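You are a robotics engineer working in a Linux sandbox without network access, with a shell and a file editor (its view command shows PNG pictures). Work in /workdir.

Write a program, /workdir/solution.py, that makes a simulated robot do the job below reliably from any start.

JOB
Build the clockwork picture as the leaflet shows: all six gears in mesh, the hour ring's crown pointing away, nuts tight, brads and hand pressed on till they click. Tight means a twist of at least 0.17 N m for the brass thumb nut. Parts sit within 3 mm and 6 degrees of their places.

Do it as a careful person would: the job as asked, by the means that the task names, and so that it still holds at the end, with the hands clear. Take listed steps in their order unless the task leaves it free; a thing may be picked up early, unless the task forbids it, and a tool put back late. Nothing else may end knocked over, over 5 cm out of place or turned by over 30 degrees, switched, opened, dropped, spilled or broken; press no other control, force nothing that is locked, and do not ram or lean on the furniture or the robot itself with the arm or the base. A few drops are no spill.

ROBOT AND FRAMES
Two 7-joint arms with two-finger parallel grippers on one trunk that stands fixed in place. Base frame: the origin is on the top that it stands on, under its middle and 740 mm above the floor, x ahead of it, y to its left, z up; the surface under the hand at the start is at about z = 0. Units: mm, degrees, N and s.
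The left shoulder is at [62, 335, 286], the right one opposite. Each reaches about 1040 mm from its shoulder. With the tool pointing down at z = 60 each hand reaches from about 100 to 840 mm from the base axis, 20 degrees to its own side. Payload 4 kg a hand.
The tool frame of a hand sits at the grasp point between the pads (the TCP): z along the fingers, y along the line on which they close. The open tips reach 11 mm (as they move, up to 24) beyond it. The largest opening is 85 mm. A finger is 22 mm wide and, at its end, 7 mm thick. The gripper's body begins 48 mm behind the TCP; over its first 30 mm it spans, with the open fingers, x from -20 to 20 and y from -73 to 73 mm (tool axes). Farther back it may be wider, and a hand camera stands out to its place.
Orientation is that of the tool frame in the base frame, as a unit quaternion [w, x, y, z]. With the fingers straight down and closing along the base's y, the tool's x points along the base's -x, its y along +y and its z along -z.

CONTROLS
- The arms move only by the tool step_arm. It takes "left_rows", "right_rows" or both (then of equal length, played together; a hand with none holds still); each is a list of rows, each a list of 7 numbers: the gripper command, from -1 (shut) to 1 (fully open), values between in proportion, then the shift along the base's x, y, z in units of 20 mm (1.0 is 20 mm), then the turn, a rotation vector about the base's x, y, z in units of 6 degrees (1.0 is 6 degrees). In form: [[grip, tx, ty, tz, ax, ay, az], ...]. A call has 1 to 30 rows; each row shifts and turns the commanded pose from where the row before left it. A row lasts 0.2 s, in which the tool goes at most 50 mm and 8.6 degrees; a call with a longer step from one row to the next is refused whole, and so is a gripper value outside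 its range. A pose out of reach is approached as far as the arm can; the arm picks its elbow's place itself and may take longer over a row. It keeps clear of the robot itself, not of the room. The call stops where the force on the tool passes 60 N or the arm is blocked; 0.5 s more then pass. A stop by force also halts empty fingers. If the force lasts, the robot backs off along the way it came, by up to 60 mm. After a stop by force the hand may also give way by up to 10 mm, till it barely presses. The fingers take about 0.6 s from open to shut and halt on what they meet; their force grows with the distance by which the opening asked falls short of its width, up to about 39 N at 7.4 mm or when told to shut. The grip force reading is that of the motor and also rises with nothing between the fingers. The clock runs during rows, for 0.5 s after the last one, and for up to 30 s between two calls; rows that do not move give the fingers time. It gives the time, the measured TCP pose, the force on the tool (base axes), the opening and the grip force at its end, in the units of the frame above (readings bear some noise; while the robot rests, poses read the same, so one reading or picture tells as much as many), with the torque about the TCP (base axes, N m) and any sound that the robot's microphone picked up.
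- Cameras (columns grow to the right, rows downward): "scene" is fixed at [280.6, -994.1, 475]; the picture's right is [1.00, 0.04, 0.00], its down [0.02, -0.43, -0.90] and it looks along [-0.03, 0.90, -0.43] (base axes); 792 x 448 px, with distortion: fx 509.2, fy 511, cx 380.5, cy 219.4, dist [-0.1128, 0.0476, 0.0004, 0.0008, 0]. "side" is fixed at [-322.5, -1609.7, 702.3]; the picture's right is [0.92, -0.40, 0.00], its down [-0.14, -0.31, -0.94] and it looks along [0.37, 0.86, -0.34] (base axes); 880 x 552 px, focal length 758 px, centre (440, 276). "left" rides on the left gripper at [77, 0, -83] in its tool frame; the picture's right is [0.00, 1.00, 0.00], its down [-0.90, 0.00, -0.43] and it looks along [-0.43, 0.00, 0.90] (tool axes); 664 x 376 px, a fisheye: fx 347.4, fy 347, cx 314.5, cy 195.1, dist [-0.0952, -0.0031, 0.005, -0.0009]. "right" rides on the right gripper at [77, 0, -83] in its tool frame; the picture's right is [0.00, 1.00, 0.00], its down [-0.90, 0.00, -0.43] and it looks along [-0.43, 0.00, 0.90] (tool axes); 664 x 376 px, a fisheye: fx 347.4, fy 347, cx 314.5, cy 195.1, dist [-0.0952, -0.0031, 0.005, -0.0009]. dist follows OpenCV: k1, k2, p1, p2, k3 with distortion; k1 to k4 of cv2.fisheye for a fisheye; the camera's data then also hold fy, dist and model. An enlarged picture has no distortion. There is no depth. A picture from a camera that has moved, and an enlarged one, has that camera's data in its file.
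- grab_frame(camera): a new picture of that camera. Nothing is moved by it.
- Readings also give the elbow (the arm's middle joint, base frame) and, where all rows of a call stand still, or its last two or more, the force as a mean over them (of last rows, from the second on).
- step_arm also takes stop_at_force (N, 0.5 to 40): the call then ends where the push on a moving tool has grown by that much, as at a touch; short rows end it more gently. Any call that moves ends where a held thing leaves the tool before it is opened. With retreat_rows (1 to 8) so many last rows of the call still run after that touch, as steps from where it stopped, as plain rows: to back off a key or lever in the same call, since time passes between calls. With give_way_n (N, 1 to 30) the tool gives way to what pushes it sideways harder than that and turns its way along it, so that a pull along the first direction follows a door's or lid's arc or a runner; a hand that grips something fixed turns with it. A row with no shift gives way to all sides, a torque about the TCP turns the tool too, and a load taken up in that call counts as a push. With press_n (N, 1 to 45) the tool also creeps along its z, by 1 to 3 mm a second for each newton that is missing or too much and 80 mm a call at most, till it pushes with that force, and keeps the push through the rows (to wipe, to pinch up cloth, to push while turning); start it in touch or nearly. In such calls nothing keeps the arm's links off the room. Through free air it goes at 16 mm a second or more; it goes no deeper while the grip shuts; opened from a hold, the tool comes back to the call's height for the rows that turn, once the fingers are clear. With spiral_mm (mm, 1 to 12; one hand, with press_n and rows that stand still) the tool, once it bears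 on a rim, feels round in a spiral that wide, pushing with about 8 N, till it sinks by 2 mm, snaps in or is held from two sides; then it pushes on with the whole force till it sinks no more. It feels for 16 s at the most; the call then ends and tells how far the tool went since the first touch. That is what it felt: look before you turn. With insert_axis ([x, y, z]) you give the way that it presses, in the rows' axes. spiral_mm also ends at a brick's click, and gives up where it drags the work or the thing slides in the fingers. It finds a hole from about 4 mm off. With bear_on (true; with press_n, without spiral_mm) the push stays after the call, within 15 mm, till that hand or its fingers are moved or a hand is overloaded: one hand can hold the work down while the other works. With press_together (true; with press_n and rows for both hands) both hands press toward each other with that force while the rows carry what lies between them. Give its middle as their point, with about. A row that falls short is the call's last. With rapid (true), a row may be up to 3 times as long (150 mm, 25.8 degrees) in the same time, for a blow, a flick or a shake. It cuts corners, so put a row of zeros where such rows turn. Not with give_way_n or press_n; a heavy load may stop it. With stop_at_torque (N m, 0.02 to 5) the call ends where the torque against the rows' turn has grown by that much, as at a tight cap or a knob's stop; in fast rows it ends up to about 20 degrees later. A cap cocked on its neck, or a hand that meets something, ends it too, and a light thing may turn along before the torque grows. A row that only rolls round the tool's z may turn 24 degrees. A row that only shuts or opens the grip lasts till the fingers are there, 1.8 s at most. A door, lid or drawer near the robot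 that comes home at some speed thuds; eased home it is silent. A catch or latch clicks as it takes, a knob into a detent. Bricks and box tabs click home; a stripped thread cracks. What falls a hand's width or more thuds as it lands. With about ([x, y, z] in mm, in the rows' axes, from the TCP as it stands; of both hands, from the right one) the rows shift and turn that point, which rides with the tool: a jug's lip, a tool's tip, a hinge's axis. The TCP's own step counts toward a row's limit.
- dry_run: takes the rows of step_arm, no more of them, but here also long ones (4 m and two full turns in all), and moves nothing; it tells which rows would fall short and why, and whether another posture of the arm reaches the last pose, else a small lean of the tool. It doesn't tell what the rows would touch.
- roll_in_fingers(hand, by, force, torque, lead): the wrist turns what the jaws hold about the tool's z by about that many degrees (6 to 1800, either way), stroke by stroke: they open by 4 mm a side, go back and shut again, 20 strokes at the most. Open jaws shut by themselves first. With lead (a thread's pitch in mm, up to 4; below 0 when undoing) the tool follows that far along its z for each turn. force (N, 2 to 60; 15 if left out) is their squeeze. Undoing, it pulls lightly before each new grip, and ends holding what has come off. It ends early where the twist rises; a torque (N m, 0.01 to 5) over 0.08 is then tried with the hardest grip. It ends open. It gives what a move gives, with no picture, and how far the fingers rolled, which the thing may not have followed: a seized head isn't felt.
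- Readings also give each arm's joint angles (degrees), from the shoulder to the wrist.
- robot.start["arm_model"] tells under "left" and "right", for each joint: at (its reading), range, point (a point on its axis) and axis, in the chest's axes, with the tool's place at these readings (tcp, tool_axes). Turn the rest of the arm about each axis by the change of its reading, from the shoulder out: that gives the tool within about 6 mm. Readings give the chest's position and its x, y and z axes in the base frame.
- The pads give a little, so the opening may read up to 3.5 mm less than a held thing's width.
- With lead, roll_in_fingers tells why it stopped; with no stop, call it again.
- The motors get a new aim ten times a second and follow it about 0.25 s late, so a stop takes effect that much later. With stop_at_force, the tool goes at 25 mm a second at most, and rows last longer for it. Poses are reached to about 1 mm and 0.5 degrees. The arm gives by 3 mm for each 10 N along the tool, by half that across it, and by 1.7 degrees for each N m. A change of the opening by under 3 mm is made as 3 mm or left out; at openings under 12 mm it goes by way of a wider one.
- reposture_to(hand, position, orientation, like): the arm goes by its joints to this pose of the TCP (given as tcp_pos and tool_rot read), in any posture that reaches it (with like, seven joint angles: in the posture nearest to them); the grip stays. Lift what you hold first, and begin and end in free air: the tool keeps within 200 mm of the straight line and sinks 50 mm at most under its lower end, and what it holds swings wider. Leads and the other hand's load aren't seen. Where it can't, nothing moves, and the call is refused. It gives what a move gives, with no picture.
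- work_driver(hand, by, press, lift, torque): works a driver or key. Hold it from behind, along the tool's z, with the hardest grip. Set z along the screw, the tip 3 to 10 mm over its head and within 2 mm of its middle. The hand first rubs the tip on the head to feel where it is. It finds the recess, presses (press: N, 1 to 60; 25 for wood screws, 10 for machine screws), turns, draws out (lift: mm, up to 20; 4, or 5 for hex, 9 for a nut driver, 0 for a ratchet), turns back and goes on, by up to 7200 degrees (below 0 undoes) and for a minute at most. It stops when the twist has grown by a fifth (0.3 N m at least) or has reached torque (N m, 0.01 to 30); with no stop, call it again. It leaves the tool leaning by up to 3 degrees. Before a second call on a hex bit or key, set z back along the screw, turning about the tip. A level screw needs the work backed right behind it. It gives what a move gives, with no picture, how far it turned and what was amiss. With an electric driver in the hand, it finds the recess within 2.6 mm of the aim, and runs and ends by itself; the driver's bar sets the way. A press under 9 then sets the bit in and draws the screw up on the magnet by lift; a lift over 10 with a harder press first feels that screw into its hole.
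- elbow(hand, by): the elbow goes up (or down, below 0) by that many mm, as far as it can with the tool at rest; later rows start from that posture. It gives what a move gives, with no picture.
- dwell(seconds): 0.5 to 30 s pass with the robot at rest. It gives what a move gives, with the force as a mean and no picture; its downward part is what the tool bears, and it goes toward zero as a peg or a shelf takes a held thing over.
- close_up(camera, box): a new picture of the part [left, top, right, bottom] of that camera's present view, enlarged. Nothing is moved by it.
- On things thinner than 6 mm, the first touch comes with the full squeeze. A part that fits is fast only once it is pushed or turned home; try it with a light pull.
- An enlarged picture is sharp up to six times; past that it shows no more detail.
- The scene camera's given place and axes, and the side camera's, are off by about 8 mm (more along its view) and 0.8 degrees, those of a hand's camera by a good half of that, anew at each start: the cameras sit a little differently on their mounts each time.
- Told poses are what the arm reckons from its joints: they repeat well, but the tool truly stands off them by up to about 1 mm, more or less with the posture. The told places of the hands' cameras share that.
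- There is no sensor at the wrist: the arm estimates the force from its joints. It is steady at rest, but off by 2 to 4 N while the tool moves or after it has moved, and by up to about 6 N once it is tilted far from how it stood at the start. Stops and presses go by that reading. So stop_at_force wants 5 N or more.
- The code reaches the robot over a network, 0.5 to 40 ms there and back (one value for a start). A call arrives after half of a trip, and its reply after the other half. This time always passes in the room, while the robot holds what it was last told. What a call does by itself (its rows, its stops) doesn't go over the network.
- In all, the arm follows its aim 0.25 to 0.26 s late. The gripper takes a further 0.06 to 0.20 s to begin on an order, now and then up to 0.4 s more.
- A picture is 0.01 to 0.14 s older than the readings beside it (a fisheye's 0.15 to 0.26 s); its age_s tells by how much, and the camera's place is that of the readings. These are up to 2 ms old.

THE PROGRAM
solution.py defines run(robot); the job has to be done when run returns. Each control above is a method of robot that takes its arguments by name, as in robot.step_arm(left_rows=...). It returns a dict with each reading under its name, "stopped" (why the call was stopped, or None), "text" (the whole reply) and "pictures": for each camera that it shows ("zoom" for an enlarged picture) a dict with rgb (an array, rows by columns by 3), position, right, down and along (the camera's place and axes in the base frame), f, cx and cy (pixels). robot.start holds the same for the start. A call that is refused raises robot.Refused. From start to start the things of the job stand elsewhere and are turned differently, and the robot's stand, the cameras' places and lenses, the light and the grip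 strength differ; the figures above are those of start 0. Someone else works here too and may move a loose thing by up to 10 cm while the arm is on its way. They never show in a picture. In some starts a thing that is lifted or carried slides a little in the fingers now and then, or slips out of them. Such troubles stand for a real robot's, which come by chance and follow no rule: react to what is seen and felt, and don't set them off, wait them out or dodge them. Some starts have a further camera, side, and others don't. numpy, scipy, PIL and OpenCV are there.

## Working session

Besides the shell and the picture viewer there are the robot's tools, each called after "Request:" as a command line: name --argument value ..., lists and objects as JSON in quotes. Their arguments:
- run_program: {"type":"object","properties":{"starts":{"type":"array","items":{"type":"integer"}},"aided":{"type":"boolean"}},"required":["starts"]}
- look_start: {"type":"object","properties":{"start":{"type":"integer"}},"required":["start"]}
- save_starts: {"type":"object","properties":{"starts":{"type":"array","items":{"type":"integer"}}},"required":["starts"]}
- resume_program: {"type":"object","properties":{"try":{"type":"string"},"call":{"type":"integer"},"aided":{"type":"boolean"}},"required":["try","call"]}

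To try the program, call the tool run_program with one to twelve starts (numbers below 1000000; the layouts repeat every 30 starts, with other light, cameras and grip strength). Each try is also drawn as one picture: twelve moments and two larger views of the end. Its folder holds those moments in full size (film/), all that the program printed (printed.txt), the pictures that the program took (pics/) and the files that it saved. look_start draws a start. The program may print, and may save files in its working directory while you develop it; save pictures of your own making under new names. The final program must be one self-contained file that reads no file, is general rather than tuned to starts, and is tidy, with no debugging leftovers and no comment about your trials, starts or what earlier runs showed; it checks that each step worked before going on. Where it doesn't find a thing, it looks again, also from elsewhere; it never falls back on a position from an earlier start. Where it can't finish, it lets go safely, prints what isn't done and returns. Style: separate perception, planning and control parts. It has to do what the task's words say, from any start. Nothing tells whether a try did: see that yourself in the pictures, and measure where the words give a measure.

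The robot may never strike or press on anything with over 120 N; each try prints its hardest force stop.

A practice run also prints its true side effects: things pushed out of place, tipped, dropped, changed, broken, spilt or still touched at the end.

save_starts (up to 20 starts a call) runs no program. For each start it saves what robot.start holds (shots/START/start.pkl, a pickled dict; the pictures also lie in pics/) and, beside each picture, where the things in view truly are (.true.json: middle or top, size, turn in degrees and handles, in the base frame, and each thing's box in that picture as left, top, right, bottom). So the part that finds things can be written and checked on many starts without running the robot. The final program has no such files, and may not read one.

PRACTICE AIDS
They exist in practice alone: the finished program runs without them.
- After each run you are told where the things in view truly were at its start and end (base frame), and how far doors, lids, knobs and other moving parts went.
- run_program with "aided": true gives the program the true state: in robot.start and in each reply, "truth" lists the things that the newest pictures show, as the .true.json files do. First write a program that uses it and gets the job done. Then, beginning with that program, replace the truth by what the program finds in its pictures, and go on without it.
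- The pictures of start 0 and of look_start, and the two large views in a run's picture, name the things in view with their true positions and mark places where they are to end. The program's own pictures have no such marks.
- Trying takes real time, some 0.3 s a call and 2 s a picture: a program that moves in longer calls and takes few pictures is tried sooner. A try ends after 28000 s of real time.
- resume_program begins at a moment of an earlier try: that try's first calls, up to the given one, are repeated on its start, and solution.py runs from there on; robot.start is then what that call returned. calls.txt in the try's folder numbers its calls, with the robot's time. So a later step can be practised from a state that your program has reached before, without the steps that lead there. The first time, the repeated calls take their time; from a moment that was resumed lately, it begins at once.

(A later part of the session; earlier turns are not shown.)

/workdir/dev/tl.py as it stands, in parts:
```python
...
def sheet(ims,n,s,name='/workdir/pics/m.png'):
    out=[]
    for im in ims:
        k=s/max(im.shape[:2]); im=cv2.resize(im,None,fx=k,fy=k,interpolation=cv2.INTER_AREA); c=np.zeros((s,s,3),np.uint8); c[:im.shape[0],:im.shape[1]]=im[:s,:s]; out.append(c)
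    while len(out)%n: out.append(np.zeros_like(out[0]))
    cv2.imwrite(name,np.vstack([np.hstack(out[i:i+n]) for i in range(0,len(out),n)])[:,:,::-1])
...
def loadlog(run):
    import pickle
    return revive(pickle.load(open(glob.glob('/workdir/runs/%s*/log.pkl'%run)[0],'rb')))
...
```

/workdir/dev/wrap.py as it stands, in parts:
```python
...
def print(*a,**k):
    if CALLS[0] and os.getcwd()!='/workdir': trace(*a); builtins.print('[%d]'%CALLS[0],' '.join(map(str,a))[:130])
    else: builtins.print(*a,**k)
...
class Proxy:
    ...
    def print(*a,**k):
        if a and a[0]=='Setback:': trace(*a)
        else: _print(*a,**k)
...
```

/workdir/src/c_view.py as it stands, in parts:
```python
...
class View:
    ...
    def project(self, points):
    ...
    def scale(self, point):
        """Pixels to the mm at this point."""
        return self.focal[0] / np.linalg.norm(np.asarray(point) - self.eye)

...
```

Request:
run_program --starts '[1,2,4,5,7,9]' --aided true

```text
start 1: the program ran to its end; ended at 722 s after 345 calls; force stops 0; side effects: gc gear12 is still touched; picture: runs/036_start1/film.png
truly, at the start (base frame, mm): largest brass gear middle [428.0, 315.0, 14.0], turned -140.0 degrees; large pewter gear middle [582.0, -130.0, 7.0], turned 47.0 degrees; smallest copper gear middle [279.0, 269.0, 7.0], turned -83.0 degrees; medium brass gear middle [389.0, -339.0, 7.0], turned -51.0 degrees; small pewter gear middle [256.0, -272.0, 7.0], turned 90.0 degrees; broad copper gear middle [327.0, -115.0, 7.0], turned -92.0 degrees; copper spacer middle [117.0, 224.0, 7.0], turned 29.0 degrees; copper spacer middle [421.0, 499.0, 7.0], turned 176.0 degrees; hour ring middle [257.0, 406.0, 12.0], turned -11.0 degrees; enamel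 brad middle [475.0, -15.0, 6.0], turned 158.0 degrees; enamel brad middle [228.0, -394.0, 6.0], turned -7.0 degrees; enamel brad middle [251.0, -109.0, 6.0], turned -120.0 degrees; enamel brad middle [224.0, -64.0, 6.0], turned -168.0 degrees; enamel brad middle [351.0, 404.0, 6.0], turned -12.0 degrees; brass thumb nut middle [126.0, 137.0, 7.0], turned -127.0 degrees; brass thumb nut middle [403.0, 425.0, 7.0], turned 59.0 degrees
truly, at the end (base frame, mm): largest brass gear middle [315.0, 172.0, 34.0], turned -180.0 degrees; large pewter gear middle [327.0, 116.0, 27.0], turned -155.0 degrees; smallest copper gear middle [292.0, 91.0, 27.0], turned 179.0 degrees; medium brass gear middle [282.0, 55.0, 27.0], turned 64.0 degrees; small pewter gear middle [202.0, -169.0, 83.0], turned -65.0 degrees; broad copper gear middle [327.0, -115.0, 7.0], turned -92.0 degrees; copper spacer middle [117.0, 224.0, 7.0], turned 29.0 degrees; copper spacer middle [421.0, 499.0, 7.0], turned 176.0 degrees; hour ring middle [257.0, 406.0, 12.0], turned -11.0 degrees; enamel brad middle [475.0, -15.0, 6.0], turned 158.0 degrees; enamel brad middle [228.0, -394.0, 6.0], turned -7.0 degrees; enamel brad middle [251.0, -109.0, 6.0], turned -120.0 degrees; enamel brad middle [224.0, -64.0, 6.0], turned -168.0 degrees; enamel brad middle [351.0, 404.0, 6.0], turned -12.0 degrees; brass thumb nut middle [126.0, 137.0, 7.0], turned -127.0 degrees; brass thumb nut middle [403.0, 425.0, 7.0], turned 59.0 degrees
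[110] INJECT 0 largest brass gear [-2. 71.]
[180] INJECT 2 smallest copper gear [-24.  -8.]
[251] INJECT 3 medium brass gear [-33. -41.]
[305] INJECT 4 small pewter gear [  3. -61.]
[345] GAVE UP the small pewter gear could not be fitted

start 2: the program ran to its end; ended at 1256 s after 562 calls; force stops 0; side effects: none; picture: runs/036_start2/film.png
truly, at the start (base frame, mm): largest brass gear middle [315.0, 161.0, 14.0], turned -93.0 degrees; large pewter gear middle [63.0, -510.0, 7.0], turned 103.0 degrees; smallest copper gear middle [491.0, 229.0, 7.0], turned 167.0 degrees; medium brass gear middle [125.0, -12.0, 7.0], turned -110.0 degrees; small pewter gear middle [302.0, -362.0, 7.0], turned -75.0 degrees; broad copper gear middle [393.0, -456.0, 7.0], turned 180.0 degrees; copper spacer middle [189.0, 74.0, 7.0], turned -156.0 degrees; copper spacer middle [73.0, 101.0, 7.0], turned -109.0 degrees; hour ring middle [215.0, 202.0, 12.0], turned 0.0 degrees; enamel brad middle [158.0, -133.0, 6.0], turned -118.0 degrees; enamel brad middle [201.0, -429.0, 6.0], turned 125.0 degrees; enamel brad middle [182.0, -270.0, 6.0], turned 54.0 degrees; enamel brad middle [224.0, -388.0, 6.0], turned 157.0 degrees; enamel brad middle [218.0, 323.0, 6.0], turned 105.0 degrees; brass thumb nut middle [305.0, 269.0, 7.0], turned 99.0 degrees; brass thumb nut middle [421.0, 300.0, 7.0], turned -98.0 degrees
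truly, at the end (base frame, mm): largest brass gear middle [264.0, -28.0, 34.0], turned 150.0 degrees; large pewter gear middle [277.0, -85.0, 27.0], turned -161.0 degrees; smallest copper gear middle [242.0, -110.0, 27.0], turned -63.0 degrees; medium brass gear middle [232.0, -146.0, 27.0], turned -175.0 degrees; small pewter gear middle [270.0, -158.0, 27.0], turned 60.0 degrees; broad copper gear middle [297.0, -192.0, 27.0], turned -57.0 degrees; copper spacer middle [211.0, -28.0, 25.0], turned 85.0 degrees; copper spacer middle [318.0, -28.0, 25.0], turned -169.0 degrees; hour ring middle [271.0, -28.0, 34.0], turned -90.0 degrees; enamel brad middle [232.0, -145.0, 40.0], turned 75.0 degrees; enamel brad middle [297.0, -191.0, 40.0], turned -120.0 degrees; enamel brad middle [277.0, -85.0, 40.0], turned 30.0 degrees; enamel brad middle [270.0, -158.0, 40.0], turned -81.0 degrees; enamel brad middle [242.0, -110.0, 40.0], turned -165.0 degrees; brass thumb nut middle [211.0, -5.0, 25.0], turned 33.0 degrees; brass thumb nut middle [318.0, -28.0, 44.0], turned -168.0 degrees
[300] INJECT 8 enamel brad [-35. -46.]
[382] INJECT 9 enamel brad [  7. -56.]
[441] INJECT 11 copper spacer [ 5. -2.]
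[473] INJECT 12 copper spacer [-55.  70.]
[513] INJECT 13 hour ring [ 3. 73.]
[558] INJECT 15 brass thumb nut [-53.  95.]
[562] GAVE UP the brass thumb nut could not be fitted

start 4: the program ran to its end; ended at 1926 s after 747 calls; force stops 0; side effects: none; picture: runs/036_start4/film.png
truly, at the start (base frame, mm): largest brass gear middle [144.0, 25.0, 14.0], turned -136.0 degrees; large pewter gear middle [128.0, -456.0, 7.0], turned -116.0 degrees; smallest copper gear middle [292.0, 184.0, 7.0], turned -169.0 degrees; medium brass gear middle [121.0, -136.0, 7.0], turned -94.0 degrees; small pewter gear middle [316.0, -327.0, 7.0], turned 108.0 degrees; broad copper gear middle [311.0, -218.0, 7.0], turned -31.0 degrees; copper spacer middle [233.0, 199.0, 7.0], turned 161.0 degrees; copper spacer middle [400.0, 352.0, 7.0], turned -95.0 degrees; hour ring middle [265.0, 302.0, 12.0], turned 0.0 degrees; enamel brad middle [300.0, -389.0, 6.0], turned -167.0 degrees; enamel brad middle [164.0, -55.0, 6.0], turned -39.0 degrees; enamel brad middle [460.0, -170.0, 6.0], turned 146.0 degrees; enamel brad middle [447.0, 30.0, 6.0], turned -123.0 degrees; enamel brad middle [169.0, 369.0, 6.0], turned 131.0 degrees; brass thumb nut middle [318.0, 486.0, 7.0], turned 3.0 degrees; brass thumb nut middle [364.0, 198.0, 7.0], turned 39.0 degrees
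truly, at the end (base frame, mm): largest brass gear middle [314.0, 72.0, 34.0], turned -158.0 degrees; large pewter gear middle [326.0, 16.0, 27.0], turned -19.0 degrees; smallest copper gear middle [291.0, -9.0, 27.0], turned 113.0 degrees; medium brass gear middle [282.0, -45.0, 27.0], turned 9.0 degrees; small pewter gear middle [320.0, -57.0, 27.0], turned 115.0 degrees; broad copper gear middle [346.0, -91.0, 27.0], turned -8.0 degrees; copper spacer middle [262.0, 72.0, 25.0], turned 61.0 degrees; copper spacer middle [367.0, 72.0, 25.0], turned -12.0 degrees; hour ring middle [321.0, 72.0, 34.0], turned -90.0 degrees; enamel brad middle [320.0, -57.0, 40.0], turned 0.0 degrees; enamel brad middle [327.0, 16.0, 40.0], turned 75.0 degrees; enamel brad middle [282.0, -45.0, 40.0], turned -105.0 degrees; enamel brad middle [291.0, -9.0, 40.0], turned -60.0 degrees; enamel brad middle [346.0, -91.0, 40.0], turned -164.0 degrees; brass thumb nut middle [367.0, 72.0, 44.0], turned -2.0 degrees; brass thumb nut middle [329.0, 70.0, 39.0], turned -100.0 degrees
[382] INJECT 11 copper spacer [54. 72.]
[400] INJECT 12 copper spacer [-53.  69.]
[441] INJECT 13 hour ring [-2. 73.]
[476] INJECT 14 brass thumb nut [49. 74.]
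[747] GAVE UP the brass thumb nut could not be fitted

start 5: the program ran to its end; ended at 594 s after 346 calls; force stops 0; side effects: none; picture: runs/036_start5/film.png
truly, at the start (base frame, mm): largest brass gear middle [379.0, 222.0, 14.0], turned -81.0 degrees; large pewter gear middle [90.0, -144.0, 7.0], turned -116.0 degrees; smallest copper gear middle [428.0, 346.0, 7.0], turned -20.0 degrees; medium brass gear middle [230.0, -214.0, 7.0], turned -69.0 degrees; small pewter gear middle [251.0, -308.0, 7.0], turned 92.0 degrees; broad copper gear middle [369.0, -278.0, 7.0], turned 116.0 degrees; copper spacer middle [251.0, 455.0, 7.0], turned -99.0 degrees; copper spacer middle [139.0, 221.0, 7.0], turned -174.0 degrees; hour ring middle [265.0, 302.0, 12.0], turned 0.0 degrees; enamel brad middle [147.0, -278.0, 6.0], turned 82.0 degrees; enamel brad middle [161.0, 15.0, 6.0], turned -141.0 degrees; enamel brad middle [429.0, -173.0, 6.0], turned -99.0 degrees; enamel brad middle [536.0, -311.0, 6.0], turned -20.0 degrees; enamel brad middle [580.0, 271.0, 6.0], turned -33.0 degrees; brass thumb nut middle [364.0, 340.0, 7.0], turned 176.0 degrees; brass thumb nut middle [271.0, 177.0, 7.0], turned 108.0 degrees
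truly, at the end (base frame, mm): largest brass gear middle [316.0, 71.0, 34.0], turned -147.0 degrees; large pewter gear middle [328.0, 14.0, 27.0], turned -11.0 degrees; smallest copper gear middle [293.0, -10.0, 27.0], turned -80.0 degrees; medium brass gear middle [283.0, -46.0, 27.0], turned -85.0 degrees; small pewter gear middle [321.0, -58.0, 27.0], turned -165.0 degrees; broad copper gear middle [348.0, -92.0, 27.0], turned 156.0 degrees; copper spacer middle [251.0, 455.0, 7.0], turned -99.0 degrees; copper spacer middle [139.0, 221.0, 7.0], turned -174.0 degrees; hour ring middle [265.0, 302.0, 12.0], turned 0.0 degrees; enamel brad middle [147.0, -278.0, 6.0], turned 82.0 degrees; enamel brad middle [328.0, 15.0, 40.0], turned -75.0 degrees; enamel brad middle [293.0, -10.0, 40.0], turned 180.0 degrees; enamel brad middle [283.0, -46.0, 40.0], turned 150.0 degrees; enamel brad middle [324.0, -75.0, 33.0], turned 49.0 degrees; brass thumb nut middle [364.0, 340.0, 7.0], turned 176.0 degrees; brass thumb nut middle [271.0, 177.0, 7.0], turned 108.0 degrees
[285] INJECT 9 enamel brad [  7. -59.]
[346] GAVE UP the enamel brad could not be fitted

start 7: the program ran to its end; ended at 1414 s after 579 calls; force stops 0; side effects: none; picture: runs/036_start7/film.png
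truly, at the start (base frame, mm): largest brass gear middle [398.0, 126.0, 14.0], turned 49.0 degrees; large pewter gear middle [373.0, -683.0, 7.0], turned 83.0 degrees; smallest copper gear middle [602.0, 37.0, 7.0], turned 88.0 degrees; medium brass gear middle [250.0, -622.0, 7.0], turned 119.0 degrees; small pewter gear middle [488.0, -581.0, 7.0], turned -46.0 degrees; broad copper gear middle [276.0, -406.0, 7.0], turned 96.0 degrees; copper spacer middle [117.0, 9.0, 7.0], turned -137.0 degrees; copper spacer middle [117.0, -35.0, 7.0], turned 13.0 degrees; hour ring middle [265.0, 102.0, 12.0], turned 0.0 degrees; enamel brad middle [207.0, -293.0, 6.0], turned -171.0 degrees; enamel brad middle [151.0, -420.0, 6.0], turned -148.0 degrees; enamel brad middle [195.0, -553.0, 6.0], turned -131.0 degrees; enamel brad middle [542.0, -508.0, 6.0], turned -65.0 degrees; enamel brad middle [234.0, -22.0, 6.0], turned -105.0 degrees; brass thumb nut middle [389.0, -7.0, 7.0], turned 51.0 degrees; brass thumb nut middle [135.0, 202.0, 7.0], turned -14.0 degrees
truly, at the end (base frame, mm): largest brass gear middle [315.0, -127.0, 34.0], turned 144.0 degrees; large pewter gear middle [327.0, -184.0, 27.0], turned -74.0 degrees; smallest copper gear middle [292.0, -209.0, 27.0], turned 141.0 degrees; medium brass gear middle [282.0, -244.0, 27.0], turned 117.0 degrees; small pewter gear middle [320.0, -257.0, 27.0], turned -71.0 degrees; broad copper gear middle [347.0, -290.0, 27.0], turned 130.0 degrees; copper spacer middle [262.0, -127.0, 25.0], turned -135.0 degrees; copper spacer middle [368.0, -128.0, 25.0], turned 59.0 degrees; hour ring middle [322.0, -128.0, 34.0], turned -90.0 degrees; enamel brad middle [292.0, -209.0, 40.0], turned 73.0 degrees; enamel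 brad middle [347.0, -291.0, 40.0], turned 135.0 degrees; enamel brad middle [320.0, -257.0, 40.0], turned -60.0 degrees; enamel brad middle [282.0, -244.0, 40.0], turned -60.0 degrees; enamel brad middle [327.0, -184.0, 40.0], turned -16.0 degrees; brass thumb nut middle [330.0, -139.0, 38.0], turned 62.0 degrees; brass thumb nut middle [368.0, -128.0, 44.0], turned -178.0 degrees
[434] INJECT 14 brass thumb nut [50. 71.]
[579] GAVE UP the brass thumb nut could not be fitted

start 9: the program ran to its end; ended at 1407 s after 748 calls; force stops 0; side effects: none; picture: runs/036_start9/film.png
truly, at the start (base frame, mm): largest brass gear middle [438.0, 314.0, 14.0], turned -81.0 degrees; large pewter gear middle [151.0, -51.0, 7.0], turned 126.0 degrees; smallest copper gear middle [381.0, 392.0, 7.0], turned -176.0 degrees; medium brass gear middle [218.0, -300.0, 7.0], turned -157.0 degrees; small pewter gear middle [335.0, -163.0, 7.0], turned 58.0 degrees; broad copper gear middle [483.0, -220.0, 7.0], turned 103.0 degrees; copper spacer middle [145.0, 208.0, 7.0], turned 88.0 degrees; copper spacer middle [165.0, 140.0, 7.0], turned -166.0 degrees; hour ring middle [270.0, 403.0, 12.0], turned -7.0 degrees; enamel brad middle [198.0, 133.0, 6.0], turned 2.0 degrees; enamel brad middle [407.0, -160.0, 6.0], turned 80.0 degrees; enamel brad middle [32.0, -108.0, 6.0], turned 120.0 degrees; enamel brad middle [335.0, -320.0, 6.0], turned 48.0 degrees; enamel brad middle [496.0, 446.0, 6.0], turned -145.0 degrees; brass thumb nut middle [425.0, 230.0, 7.0], turned -161.0 degrees; brass thumb nut middle [265.0, 265.0, 7.0], turned -24.0 degrees
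truly, at the end (base frame, mm): largest brass gear middle [316.0, 172.0, 34.0], turned 15.0 degrees; large pewter gear middle [327.0, 116.0, 27.0], turned -112.0 degrees; smallest copper gear middle [292.0, 91.0, 27.0], turned 102.0 degrees; medium brass gear middle [283.0, 55.0, 27.0], turned -138.0 degrees; small pewter gear middle [321.0, 43.0, 27.0], turned 107.0 degrees; broad copper gear middle [347.0, 9.0, 27.0], turned -92.0 degrees; copper spacer middle [145.0, 208.0, 7.0], turned 88.0 degrees; copper spacer middle [165.0, 140.0, 7.0], turned -166.0 degrees; hour ring middle [270.0, 403.0, 12.0], turned -7.0 degrees; enamel brad middle [292.0, 91.0, 40.0], turned -135.0 degrees; enamel brad middle [321.0, 43.0, 40.0], turned -90.0 degrees; enamel brad middle [283.0, 55.0, 40.0], turned 150.0 degrees; enamel brad middle [508.0, 36.0, 8.0], turned -171.0 degrees; enamel brad middle [327.0, 116.0, 40.0], turned -75.0 degrees; brass thumb nut middle [425.0, 230.0, 7.0], turned -161.0 degrees; brass thumb nut middle [265.0, 265.0, 7.0], turned -24.0 degrees
[178] INJECT 4 small pewter gear [  7. -57.]
[253] INJECT 6 enamel brad [ -89. -100.]
[318] INJECT 8 enamel brad [ 39. 108.]
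[355] INJECT 9 enamel brad [  9. -57.]
[748] GAVE UP the enamel brad could not be fitted
```

```bash
cd /workdir; f(){ echo "=== $1"; sed -n "/INJECT $2 /,\$p" runs/036_start$1/trace.txt | grep -E "Setback|picked|lies|resting|opening|skipped|GAVE|held" | cut -c1-175 | head -$3; }; f 1 4 14; f 2 15 4; f 4 14 5; f 5 9 12; f 7 14 7; f 9 9 5
```

```text
=== 1
[305] Setback: injected
[317]     picked [ 298.19   -9.03   34.83    0.37 -179.48   -0.18]
[319]   lies small pewter gear left [ 295.74  -10.25   34.68    0.44 -179.75    0.05] 0.89 0.89 [-84.13 452.26  -9.19 -65.87  42.  ]
[322]   opening 36.4 [-0.63 -0.39  0.92]
[323] Setback: the fingers missed the small pewter gear
[328]   lies small pewter gear right [ 295.95   -7.26   34.26   -0.14 -179.32   -0.37] 0.85 0.85 [ 84.2  432.85  -9.31  65.8   42.  ]
[331]   opening 36.4 [0.21 0.08 0.61]
[332] Setback: the fingers missed the small pewter gear
[336]   lies small pewter gear left [ 298.93  -10.77   34.12    0.66 -179.9     0.14] 0.89 0.89 [-76.7  543.86  -9.79 -43.3   42.  ]
[339]   opening 40.3 [-0.08 -0.25  0.5 ]
[339]   resting [ 196.49 -169.52   20.31] 71.9 [-105.02  598.03 -130.15  120.02  -66.  ]
[343] Setback: the left arm did not get there: stopped in row 1 (left hand): the arm was blocked (arm near the robot's body); the commanded pose is now the measured one
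[343]   resting [ 196.49 -169.52   20.31] 71.9 [-105.02  598.03 -130.15  120.02  -66.  ]
[345] Setback: the left arm did not get there: stopped in row 1 (left hand): the arm was blocked (arm near the robot's body); the commanded pose is now the measured one
=== 2
[558] Setback: injected
[562]     picked [211.21  -5.06  18.03  -0.01   0.01   3.21]
[562] Setback: the brass thumb nut is out of reach
[562] Setback: the brass thumb nut is out of reach
=== 4
[476] Setback: injected
[610]   lies brass thumb nut left [317.71 485.94   0.05  -0.01   0.     2.7 ] 1.0 1.0 [ 31.02 301.61  51.65 -78.34  -0.02]
[613]   opening 25.0 [-0.11  0.45  1.5 ]
[614]   held [ 0.39  0.18 28.95] [-0.1  -0.46 -0.   -0.03 -0.01 -0.24] 0.99 0.81
[618]   held [ 0.29 -0.28 28.95] [-0.33  0.12 -0.22 -0.03 -0.12  0.24] 0.97 0.78
=== 5
[285] Setback: injected
[307] Setback: the enamel brad is not fast
[320] Setback: the enamel brad is not fast
[333] Setback: the enamel brad is not fast
[346] Setback: the enamel brad is not fast
[346] GAVE UP the enamel brad could not be fitted
=== 7
[434] Setback: injected
[554]     picked [ 282.36 -269.83   38.34  -38.72   83.84   45.95]
[557]   lies brass thumb nut right [134.78 202.51   0.07   0.03  -0.01   0.41] 0.96 0.96 [ 81.98 538.74  51.57 108.47   0.01]
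[560]   opening 24.8 [ 0.02 -0.3   1.58]
[561]   held [ 0.02  0.37 29.03] [ 0.27 -0.55  0.01 -0.02 -0.03  0.19] 0.99 0.81
[565]   held [ 0.29 -0.18 29.04] [ 0.27 -0.05 -0.11 -0.01 -0.13  0.02] 0.96 0.76
[579] Setback: the brass thumb nut is out of reach
=== 9
[355] Setback: injected
[424]   lies enamel brad left [ 208.84    9.99   11.2    10.05 -179.59   -0.03] 0.95 0.95 [-51.74 547.82 -29.14  21.74  42.  ]
[427]   opening 15.6 [0.34 0.48 0.71]
[427]   resting [255.58 -80.09   8.48] 95.97 [-90.05 522.41 -31.38 120.05 -42.  ]
[440]   lies enamel brad right [ 257.41  -83.05   11.26  -22.26 -178.44    0.21] 0.96 0.96 [ 10.34 312.84 -29.14 -70.34  42.  ]
```

```bash
cd /workdir && cat > dev/t16.py <<'EOF'
exec(open('/workdir/dev/tl.py').read())
# close-ups that show a given true point
def showing(run,lo,P,n=2):
    out=[]
    for x in loadlog(run):
        if x[-1]>=lo and x[0] in('seat','pick','lies'):
            v=x[1]; uv=v.project(np.array(P,float))
            if 30<uv[0]<v.rgb.shape[1]-30 and 30<uv[1]<v.rgb.shape[0]-30: out.append((x,uv))
    return out
if __name__=='__main__':
    ims=[]
    for run,lo,P in (('036_start2',558,(211,-5,25)),('036_start4',476,(329,70,39)),('036_start5',285,(324,-75,33)),('036_start7',434,(330,-139,38)),('036_start9',355,(508,36,8))):
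        o=showing(run,lo,P); print(run,[(x[0],x[-1]) for x,_ in o][:8])
        for x,uv in sorted(o,key=lambda a:-a[0][1].scale(np.array(P,float)))[:1]:
            v=x[1]; h=int(45*v.scale(np.array(P,float))); u,w=uv.astype(int); ims.append(np.pad(v.rgb,((h,h),(h,h),(0,0)))[w:w+2*h,u:u+2*h])
    sheet(ims,4,330)
EOF
python dev/t16.py
```

```text
036_start2 [('pick', 562)]
036_start4 [('seat', 478), ('seat', 480), ('seat', 482), ('pick', 490), ('pick', 491), ('pick', 492), ('pick', 497), ('pick', 499)]
036_start5 [('seat', 287), ('seat', 289), ('seat', 291), ('seat', 294), ('seat', 305), ('seat', 307), ('seat', 318), ('seat', 320)]
036_start7 [('seat', 436), ('pick', 448), ('pick', 455), ('pick', 457), ('pick', 464), ('pick', 465), ('pick', 466), ('pick', 477)]
036_start9 []
```

View /workdir/pics/m.png

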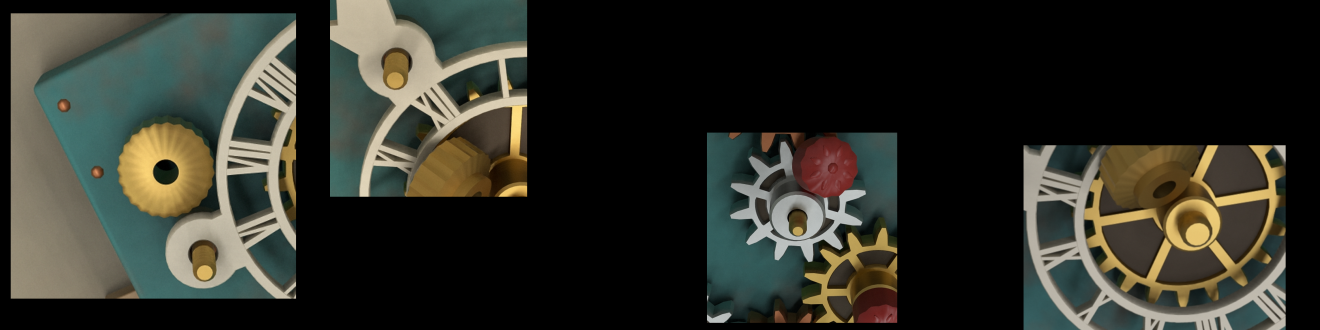

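```bash
cd /workdir && wc -l src/*.py && cat src/a_geometry.py src/b_kit.py
```

```text
  118 src/a_geometry.py
  192 src/b_kit.py
  306 src/c_view.py
  184 src/d_scene.py
   74 src/e_reach.py
  373 src/f_plan.py
  156 src/g_control.py
  477 src/h_job.py
 1880 total
"""Builds the clockwork picture: gears, brads, spacers, hour ring, thumb nuts and hand, in the leaflet's order.

Parts of this file: geometry, the kit, perception, planning, control, the job.
Lengths are in mm and angles in degrees; a pose is a 4 x 4 matrix.
"""
import contextlib
import copy
import functools
import itertools
from dataclasses import dataclass, field

import cv2
import numpy as np
from numpy.lib.stride_tricks import sliding_window_view
from scipy.optimize import least_squares
from scipy.spatial.transform import Rotation

# ======================================================================== geometry

UP = np.array([0.0, 0.0, 1.0])


def turn(vector):
    """Rotation matrix of a rotation vector."""
    return cv2.Rodrigues(np.radians(np.asarray(vector, float)))[0]


def turn_vector(rotation):
    return Rotation.from_matrix(rotation).as_rotvec(degrees=True)


def pose_of(position, rotation=np.eye(3)):
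    pose = np.eye(4)
    pose[:3, :3], pose[:3, 3] = rotation, position
    return pose


def upright(position, yaw=0.0):
    return pose_of(position, turn(UP * yaw))


def moved(pose, shift):
    return pose_of(pose[:3, 3] + shift, pose[:3, :3])


def at_height(pose, height):
    return moved(pose, UP * (height - pose[2, 3]))


def nudged(pose, change):
    """The pose shifted and turned along its own axes by six numbers."""
    return pose @ pose_of(change[:3], turn(change[3:]))


def apply(pose, points):
    return np.asarray(points, float) @ pose[:3, :3].T + pose[:3, 3]


def inverse(pose):
    return pose_of(-pose[:3, :3].T @ pose[:3, 3], pose[:3, :3].T)


def difference(start, goal):
    """The shift and the turn that lead from one pose to another."""
    return goal[:3, 3] - start[:3, 3], turn_vector(goal[:3, :3] @ start[:3, :3].T)


def gap(start, goal):
    """How far two poses lie apart; a degree counts as a mm."""
    return max(np.linalg.norm(part) for part in difference(start, goal))


def bearing(vector):
    return float(np.degrees(np.arctan2(vector[1], vector[0])))


def heading(angle):
    return np.array([np.cos(np.radians(angle)), np.sin(np.radians(angle)), 0.0])


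def yaw_of(pose):
    return bearing(pose[:, 0])


def lean_of(pose):
    return float(np.degrees(np.arccos(np.clip(pose[2, 2], -1, 1))))


def overturned(pose):
    return lean_of(pose) > 25


def aslant(pose):
    """Whether the z axis points neither up nor down."""
    return 10 < lean_of(pose) < 170


def spun(pose, point, angle):
    """The pose turned about the upright line through this point."""
    return upright(point, angle) @ moved(pose, -point)


def wrap(angle, period=360.0):
    return (angle + period / 2) % period - period / 2


def apart(a, b):
    """Level distance between two points."""
    return float(np.hypot(a[0] - b[0], a[1] - b[1]))


def box_points(xs, ys, zs):
    return np.array(list(itertools.product(xs, ys, zs)), float)


def drum_points(centre, radius, bottom, top):
    return np.array([heading(angle) * radius + [*centre[:2], z] for angle in range(0, 360, 30) for z in (bottom, top)])


# ======================================================================== the kit

RIM, TOP, UNDER = 0.0, 1.0, -1.0  # an edge shows from all sides, or only from above or below


def circle(radius, z, kind=RIM, centre=(0, 0), count=48, span=(0, 360)):
    """Edge samples, one a row: point, outward normal, kind."""
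    normals = np.array([heading(a) for a in span[0] + (np.arange(count) + 0.5) * (span[1] - span[0]) / count])
    return np.c_[normals * radius + [*centre, z], normals, np.full(count, kind)]


def outline(corners, z, kind=RIM, spacing=1.6):
    """Edge samples along a line of corners that runs anticlockwise."""
    rows = []
    for a, b in zip(np.array(corners[:-1], float), np.array(corners[1:], float)):
        length = np.linalg.norm(b - a)
        count = max(1, round(length / spacing))
        normal = np.array([b[1] - a[1], a[0] - b[0]]) / length
        rows += [[*(a + (b - a) * (k + 0.5) / count), z, *normal, 0, kind] for k in range(count)]
    return np.array(rows)


def mirrored(half):
    return [(x, -y) for x, y in half] + [(x, y) for x, y in half[::-1] if y]


def repeated(sector, count):
    """The corners of one sector, repeated all the way round."""
    corners = [(turn(UP * 360 * k / count) @ [x, y, 0])[:2] for k in range(count) for x, y in sector]
    return corners + corners[:1]


@dataclass(eq=False)
class Shape:
    """A kind of part in its own frame, whose origin is the middle of its underside."""
    name: str
    colour: str
    swatch: tuple       # radius and height of a circle that shows its colour
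    radius: float
    height: float
    period: float       # the turn after which it looks the same; 0 if it is round
    face: float         # the height of its most telling edges
    edges: np.ndarray
    posts: list         # upright cylinders (x, y, radius, top) that together cover it
    grip_width: float
    grip_height: float  # how far above its underside the fingertips end
    drums: tuple = ()   # solid cylinders (radius, bottom, top) round its axis; the first is its waist
    dome: tuple = ()    # the profile (radius, height) of its cap
    tumbles: tuple = ()  # the lean, and the roll round its axis, of each way in which it may lie after a fall

    @property
    def waist(self):
        return UP * (np.mean(self.drums[0][1:]) if self.drums else 0)

    @property
    def walls(self):
        """Its round faces, as the two ends of their profiles."""
        return [((r, bottom), (r, top)) for r, bottom, top in self.drums] + list(zip(self.dome, self.dome[1:]))

    def depth(self, rotation):
        """How far below its waist it reaches when it is turned like this."""
        hull = np.vstack([self.edges[:, :3], UP * 0, UP * self.height])
        return -((hull - self.waist) @ rotation[2, :3]).min()

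    def lying(self, point, rotation):
        """Its pose when it is turned like this and lies on a level surface, its waist over this point of it."""
        return pose_of(point + UP * self.depth(rotation) - rotation @ self.waist, rotation)

    def attitudes(self, fallen):
        """The rotations in which it may be found."""
        return [np.eye(3)] + [turn(UP * yaw) @ turn([0, lean, 0]) @ turn(UP * roll)
                              for lean, roll in (self.tumbles if fallen else ())
                              for yaw in range(0, 360 if lean < 170 else 1, 60)]


def gear(name, colour, teeth, arbor=False):
    pitch = 1.5 * teeth
    root, hub, height = pitch - 3.75, 22.0 if arbor else 14.0, 28.0 if arbor else 14.0
    spoked = teeth > 10
    edges = [circle(7.3, hub, TOP), circle(8.0, hub - 0.7), circle(2.85, 0, UNDER, count=32)]
    edges += [circle(9.4, 0, UNDER)] * spoked
    edges.append(circle(3.1, height, TOP, count=24) if arbor else circle(2.85, hub, TOP, count=32))
    for z, kind, widths, rim in ((5.9, TOP, (1.92, 1.4, 0.62), 1.7), (0.1, UNDER, (2.2, 1.87, 0.83), 2.45)):
        tooth = mirrored(list(zip((root - 0.05, pitch, pitch + 2.42), widths)))
        edges += [outline(repeated(tooth, teeth), z, kind, spacing=2.2)] + [circle(root - rim, z, kind)] * spoked
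    return Shape(name, colour, swatch=(5.8, hub), radius=pitch + 2.5, height=height, period=360 / teeth, face=5.9,
                 edges=np.vstack(edges), posts=[(0, 0, pitch + 2.5, 6.0), (0, 0, 8.0, height)], grip_width=16.0,
                 grip_height=7.5, drums=((pitch + 2.2, 0, 6), (8.0, 6, hub - 0.7), (4.0, hub, height - 0.5)),
                 tumbles=((20, 0), (40, 0), (180, 0), (142, 0) if arbor else (90, 180 / teeth)))


def hour_ring():
    """The crown lies on the x axis."""
    edges = [circle(radius, 5.0, count=30, span=(start + 14, start + 166))
             for radius in (44.85, 42.25) for start in (0, 180)]
    edges += [circle(radius, 5.0, count=56) for radius in (29.0, 31.7)]
    edges += [circle(3.8, 5.0, centre=(x, 0), count=20) for x in (-53, 53)]
    edges += [circle(9.8, 5.0, centre=(-53, 0), count=26, span=(60, 300))]
    edges += [circle(9.8, 5.0, centre=(53, 0), count=7, span=span) for span in ((50, 120), (240, 310))]
    edges += [outline(mirrored([(61.0, 6.7), (73.7, 11.0), (69.2, 4.7), (75.8, 0)]), 5.0, spacing=1.2)]
    posts = [(0, 0, 45.0, 5.0), (-53, 0, 10.0, 5.0), (53, 0, 10.0, 5.0), (66, 0, 13.0, 5.0)]
    return Shape("hour ring", "ivory", swatch=(43.5, 5.0), radius=76.0, height=5.0, period=360, face=5.0,
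                 edges=np.vstack(edges), posts=posts, grip_width=19.6, grip_height=0.7)


def enamel_brad():
    rosette = repeated([(8.25, 0), (7.53, 2.02)], 12)
    edges = [outline(rosette, 8.4, spacing=1.0), circle(8.0, 0), circle(1.3, 10.7, TOP, count=12),
             circle(2.7, 0, UNDER, count=40)]
    return Shape("enamel brad", "red", swatch=(4.0, 9.5), radius=8.3, height=11.0, period=30, face=8.2,
                 edges=np.vstack(edges), posts=[(0, 0, 8.3, 11.0)], grip_width=16.0, grip_height=2.0,
                 drums=((8.0, 0, 8.2),), dome=((8.0, 8.5), (5.3, 10.4), (0, 11.1)), tumbles=((90, 0), (180, 0)))


def spacer():
    edges = [circle(7.5, 14.0), circle(7.5, 0), circle(3.45, 14.0, TOP, count=40), circle(3.45, 0, UNDER, count=40)]
    return Shape("copper spacer", "copper", swatch=(5.5, 14.0), radius=7.5, height=14.0, period=0, face=14.0,
                 edges=np.vstack(edges), posts=[(0, 0, 7.5, 14.0)], grip_width=15.0, grip_height=3.5,
                 drums=((7.5, 0, 14),), tumbles=((90, 0),))


def thumb_nut():
    knurl = repeated([(12.82, 0), (12.1, 1.59)], 24)
    edges = [outline(knurl, 12.95), outline(knurl, 4.4), circle(7.3, 0), circle(3.34, 14.0, TOP),
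             circle(3.34, 0, UNDER)]
    return Shape("brass thumb nut", "brass", swatch=(7.0, 14.0), radius=12.8, height=14.0, period=15, face=13.0,
                 edges=np.vstack(edges), posts=[(0, 0, 12.8, 14.0)], grip_width=25.0, grip_height=3.5,
                 drums=((12.5, 4.4, 12.95), (7.3, 0, 4.4)), tumbles=((90, 0), (180, 0), (39, 0)))


def clock_hand():
    """The pointer lies on the x axis."""
    pointer = mirrored([(8.5, 1.6), (22.7, 1.25), (25.5, 5.0), (37.5, 0)])
    edges = [circle(8.0, 9.0), circle(8.0, 0, count=32), outline(pointer, 2.0, TOP, spacing=1.2),
             outline(pointer, 0, UNDER, spacing=1.2)]
    return Shape("clock hand", "black", swatch=(4.0, 10.5), radius=38.0, height=11.0, period=360, face=9.0,
                 edges=np.vstack(edges), posts=[(0, 0, 8.0, 11.0), (16, 0, 8.0, 2.0), (30, 0, 8.0, 2.0)],
                 grip_width=16.0, grip_height=2.5, drums=((8.0, 2, 9), (8.0, 0, 2.4)),
                 tumbles=((90, 83), (90, -83), (90, 180), (180, 0), (166, 0)))


GEARS = [gear("largest brass gear", "brass", 20, arbor=True), gear("large pewter gear", "pewter", 18),
         gear("smallest copper gear", "copper", 10), gear("medium brass gear", "brass", 14),
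         gear("small pewter gear", "pewter", 12), gear("broad copper gear", "copper", 16)]
BRAD, SPACER, RING, NUT, HAND = enamel_brad(), spacer(), hour_ring(), thumb_nut(), clock_hand()
KIT = {**{shape: 1 for shape in GEARS}, BRAD: 5, SPACER: 2, RING: 1, NUT: 2, HAND: 1}
LUG = 53.0  # from the ring's middle to its holes
BATTEN_TOP = 9.0  # the ring comes on two battens
BATTENS = box_points((-24, 24), range(-40, 41, 8), (0,))

# Colours as log ratios to the table's: red to green, blue to green, and green itself.
COLOURS = {"brass": (0.12, -0.45, 0.0), "pewter": (-0.05, 0.12, 0.25), "copper": (0.36, -0.24, -0.25),
           "red": (0.8, 0.1, -0.7), "ivory": (-0.03, 0.06, 0.35), "black": (-0.05, 0.16, -1.0)}
COLOUR_SPREAD = (0.17, 0.12, 0.42)

# The board's frame lies in the middle of its face: x away from the robot, y to the left.
BOARD_TOP = 18.0
BOARD_HALF = np.array([80.0, 130.0])
# Half sizes and tops of the board and of the cleats round it.
BOARD_BLOCKS = [(*BOARD_HALF + 1, BOARD_TOP), (91.0, 61.0, 10.0), (41.0, 141.0, 10.0)]
PINS = [(0.0, 72.0), (12.04, 15.37), (-23.1, -9.24), (-32.65, -44.88), (5.3, -57.21), (31.71, -91.02)]
STUDS = [(53.0, 72.0), (-53.0, 72.0)]
RIVETS = box_points((-72, 72), [y for y in range(-120, 121, 20) if y not in (60, 80)], (0,))


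@dataclass(eq=False)
class Place:
    """Where a part belongs on the board."""
    shape: Shape
    point: tuple
    seat: float   # the height of its underside when it is home
    mouth: float  # the height of the top of what it goes onto
    rest: float = 2.0   # how far above its seat it may stop when it is slipped on
    fast: bool = False  # whether it ends fixed to the board


STEPS = ([Place(shape, pin, 20.0, 39.0 if shape is GEARS[0] else 41.0) for shape, pin in zip(GEARS, PINS)]
         + [Place(BRAD, pin, 34.5, 41.0, rest=4.0, fast=True) for pin in PINS[1:]]
         + [Place(SPACER, stud, 18.0, 50.0) for stud in STUDS]
         + [Place(RING, PINS[0], 32.0, 50.0)]
         + [Place(NUT, stud, 37.0, 50.0, rest=9.0, fast=True) for stud in STUDS]
         + [Place(HAND, PINS[0], 42.0, 48.0, rest=4.0, fast=True)])
GEAR_THICKNESS = 6.0
THREAD_PITCH = 1.0
NUT_TORQUE, NUT_PROOF = 0.3, 0.22  # N m; both lie well above what is asked, as the wrist's reading scatters

# The leaflet's frame lies under the middle of its lower edge. Its teal patches are counted from its top left corner.
LEAFLET_WIDTH, LEAFLET_LENGTH, LEAFLET_LEAN, EASEL_DEPTH = 408.0, 295.0, 32.0, 200.0
LEAFLET_PATCHES = [(14, 80, 63, 103), (95, 399, 60, 115), (9, 145, 148, 199), (170, 237, 150, 185),
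                   (248, 315, 150, 185), (326, 393, 150, 185), (14, 80, 235, 270), (95, 165, 240, 283),
                   (172, 272, 218, 272), (286, 393, 216, 280)]
```

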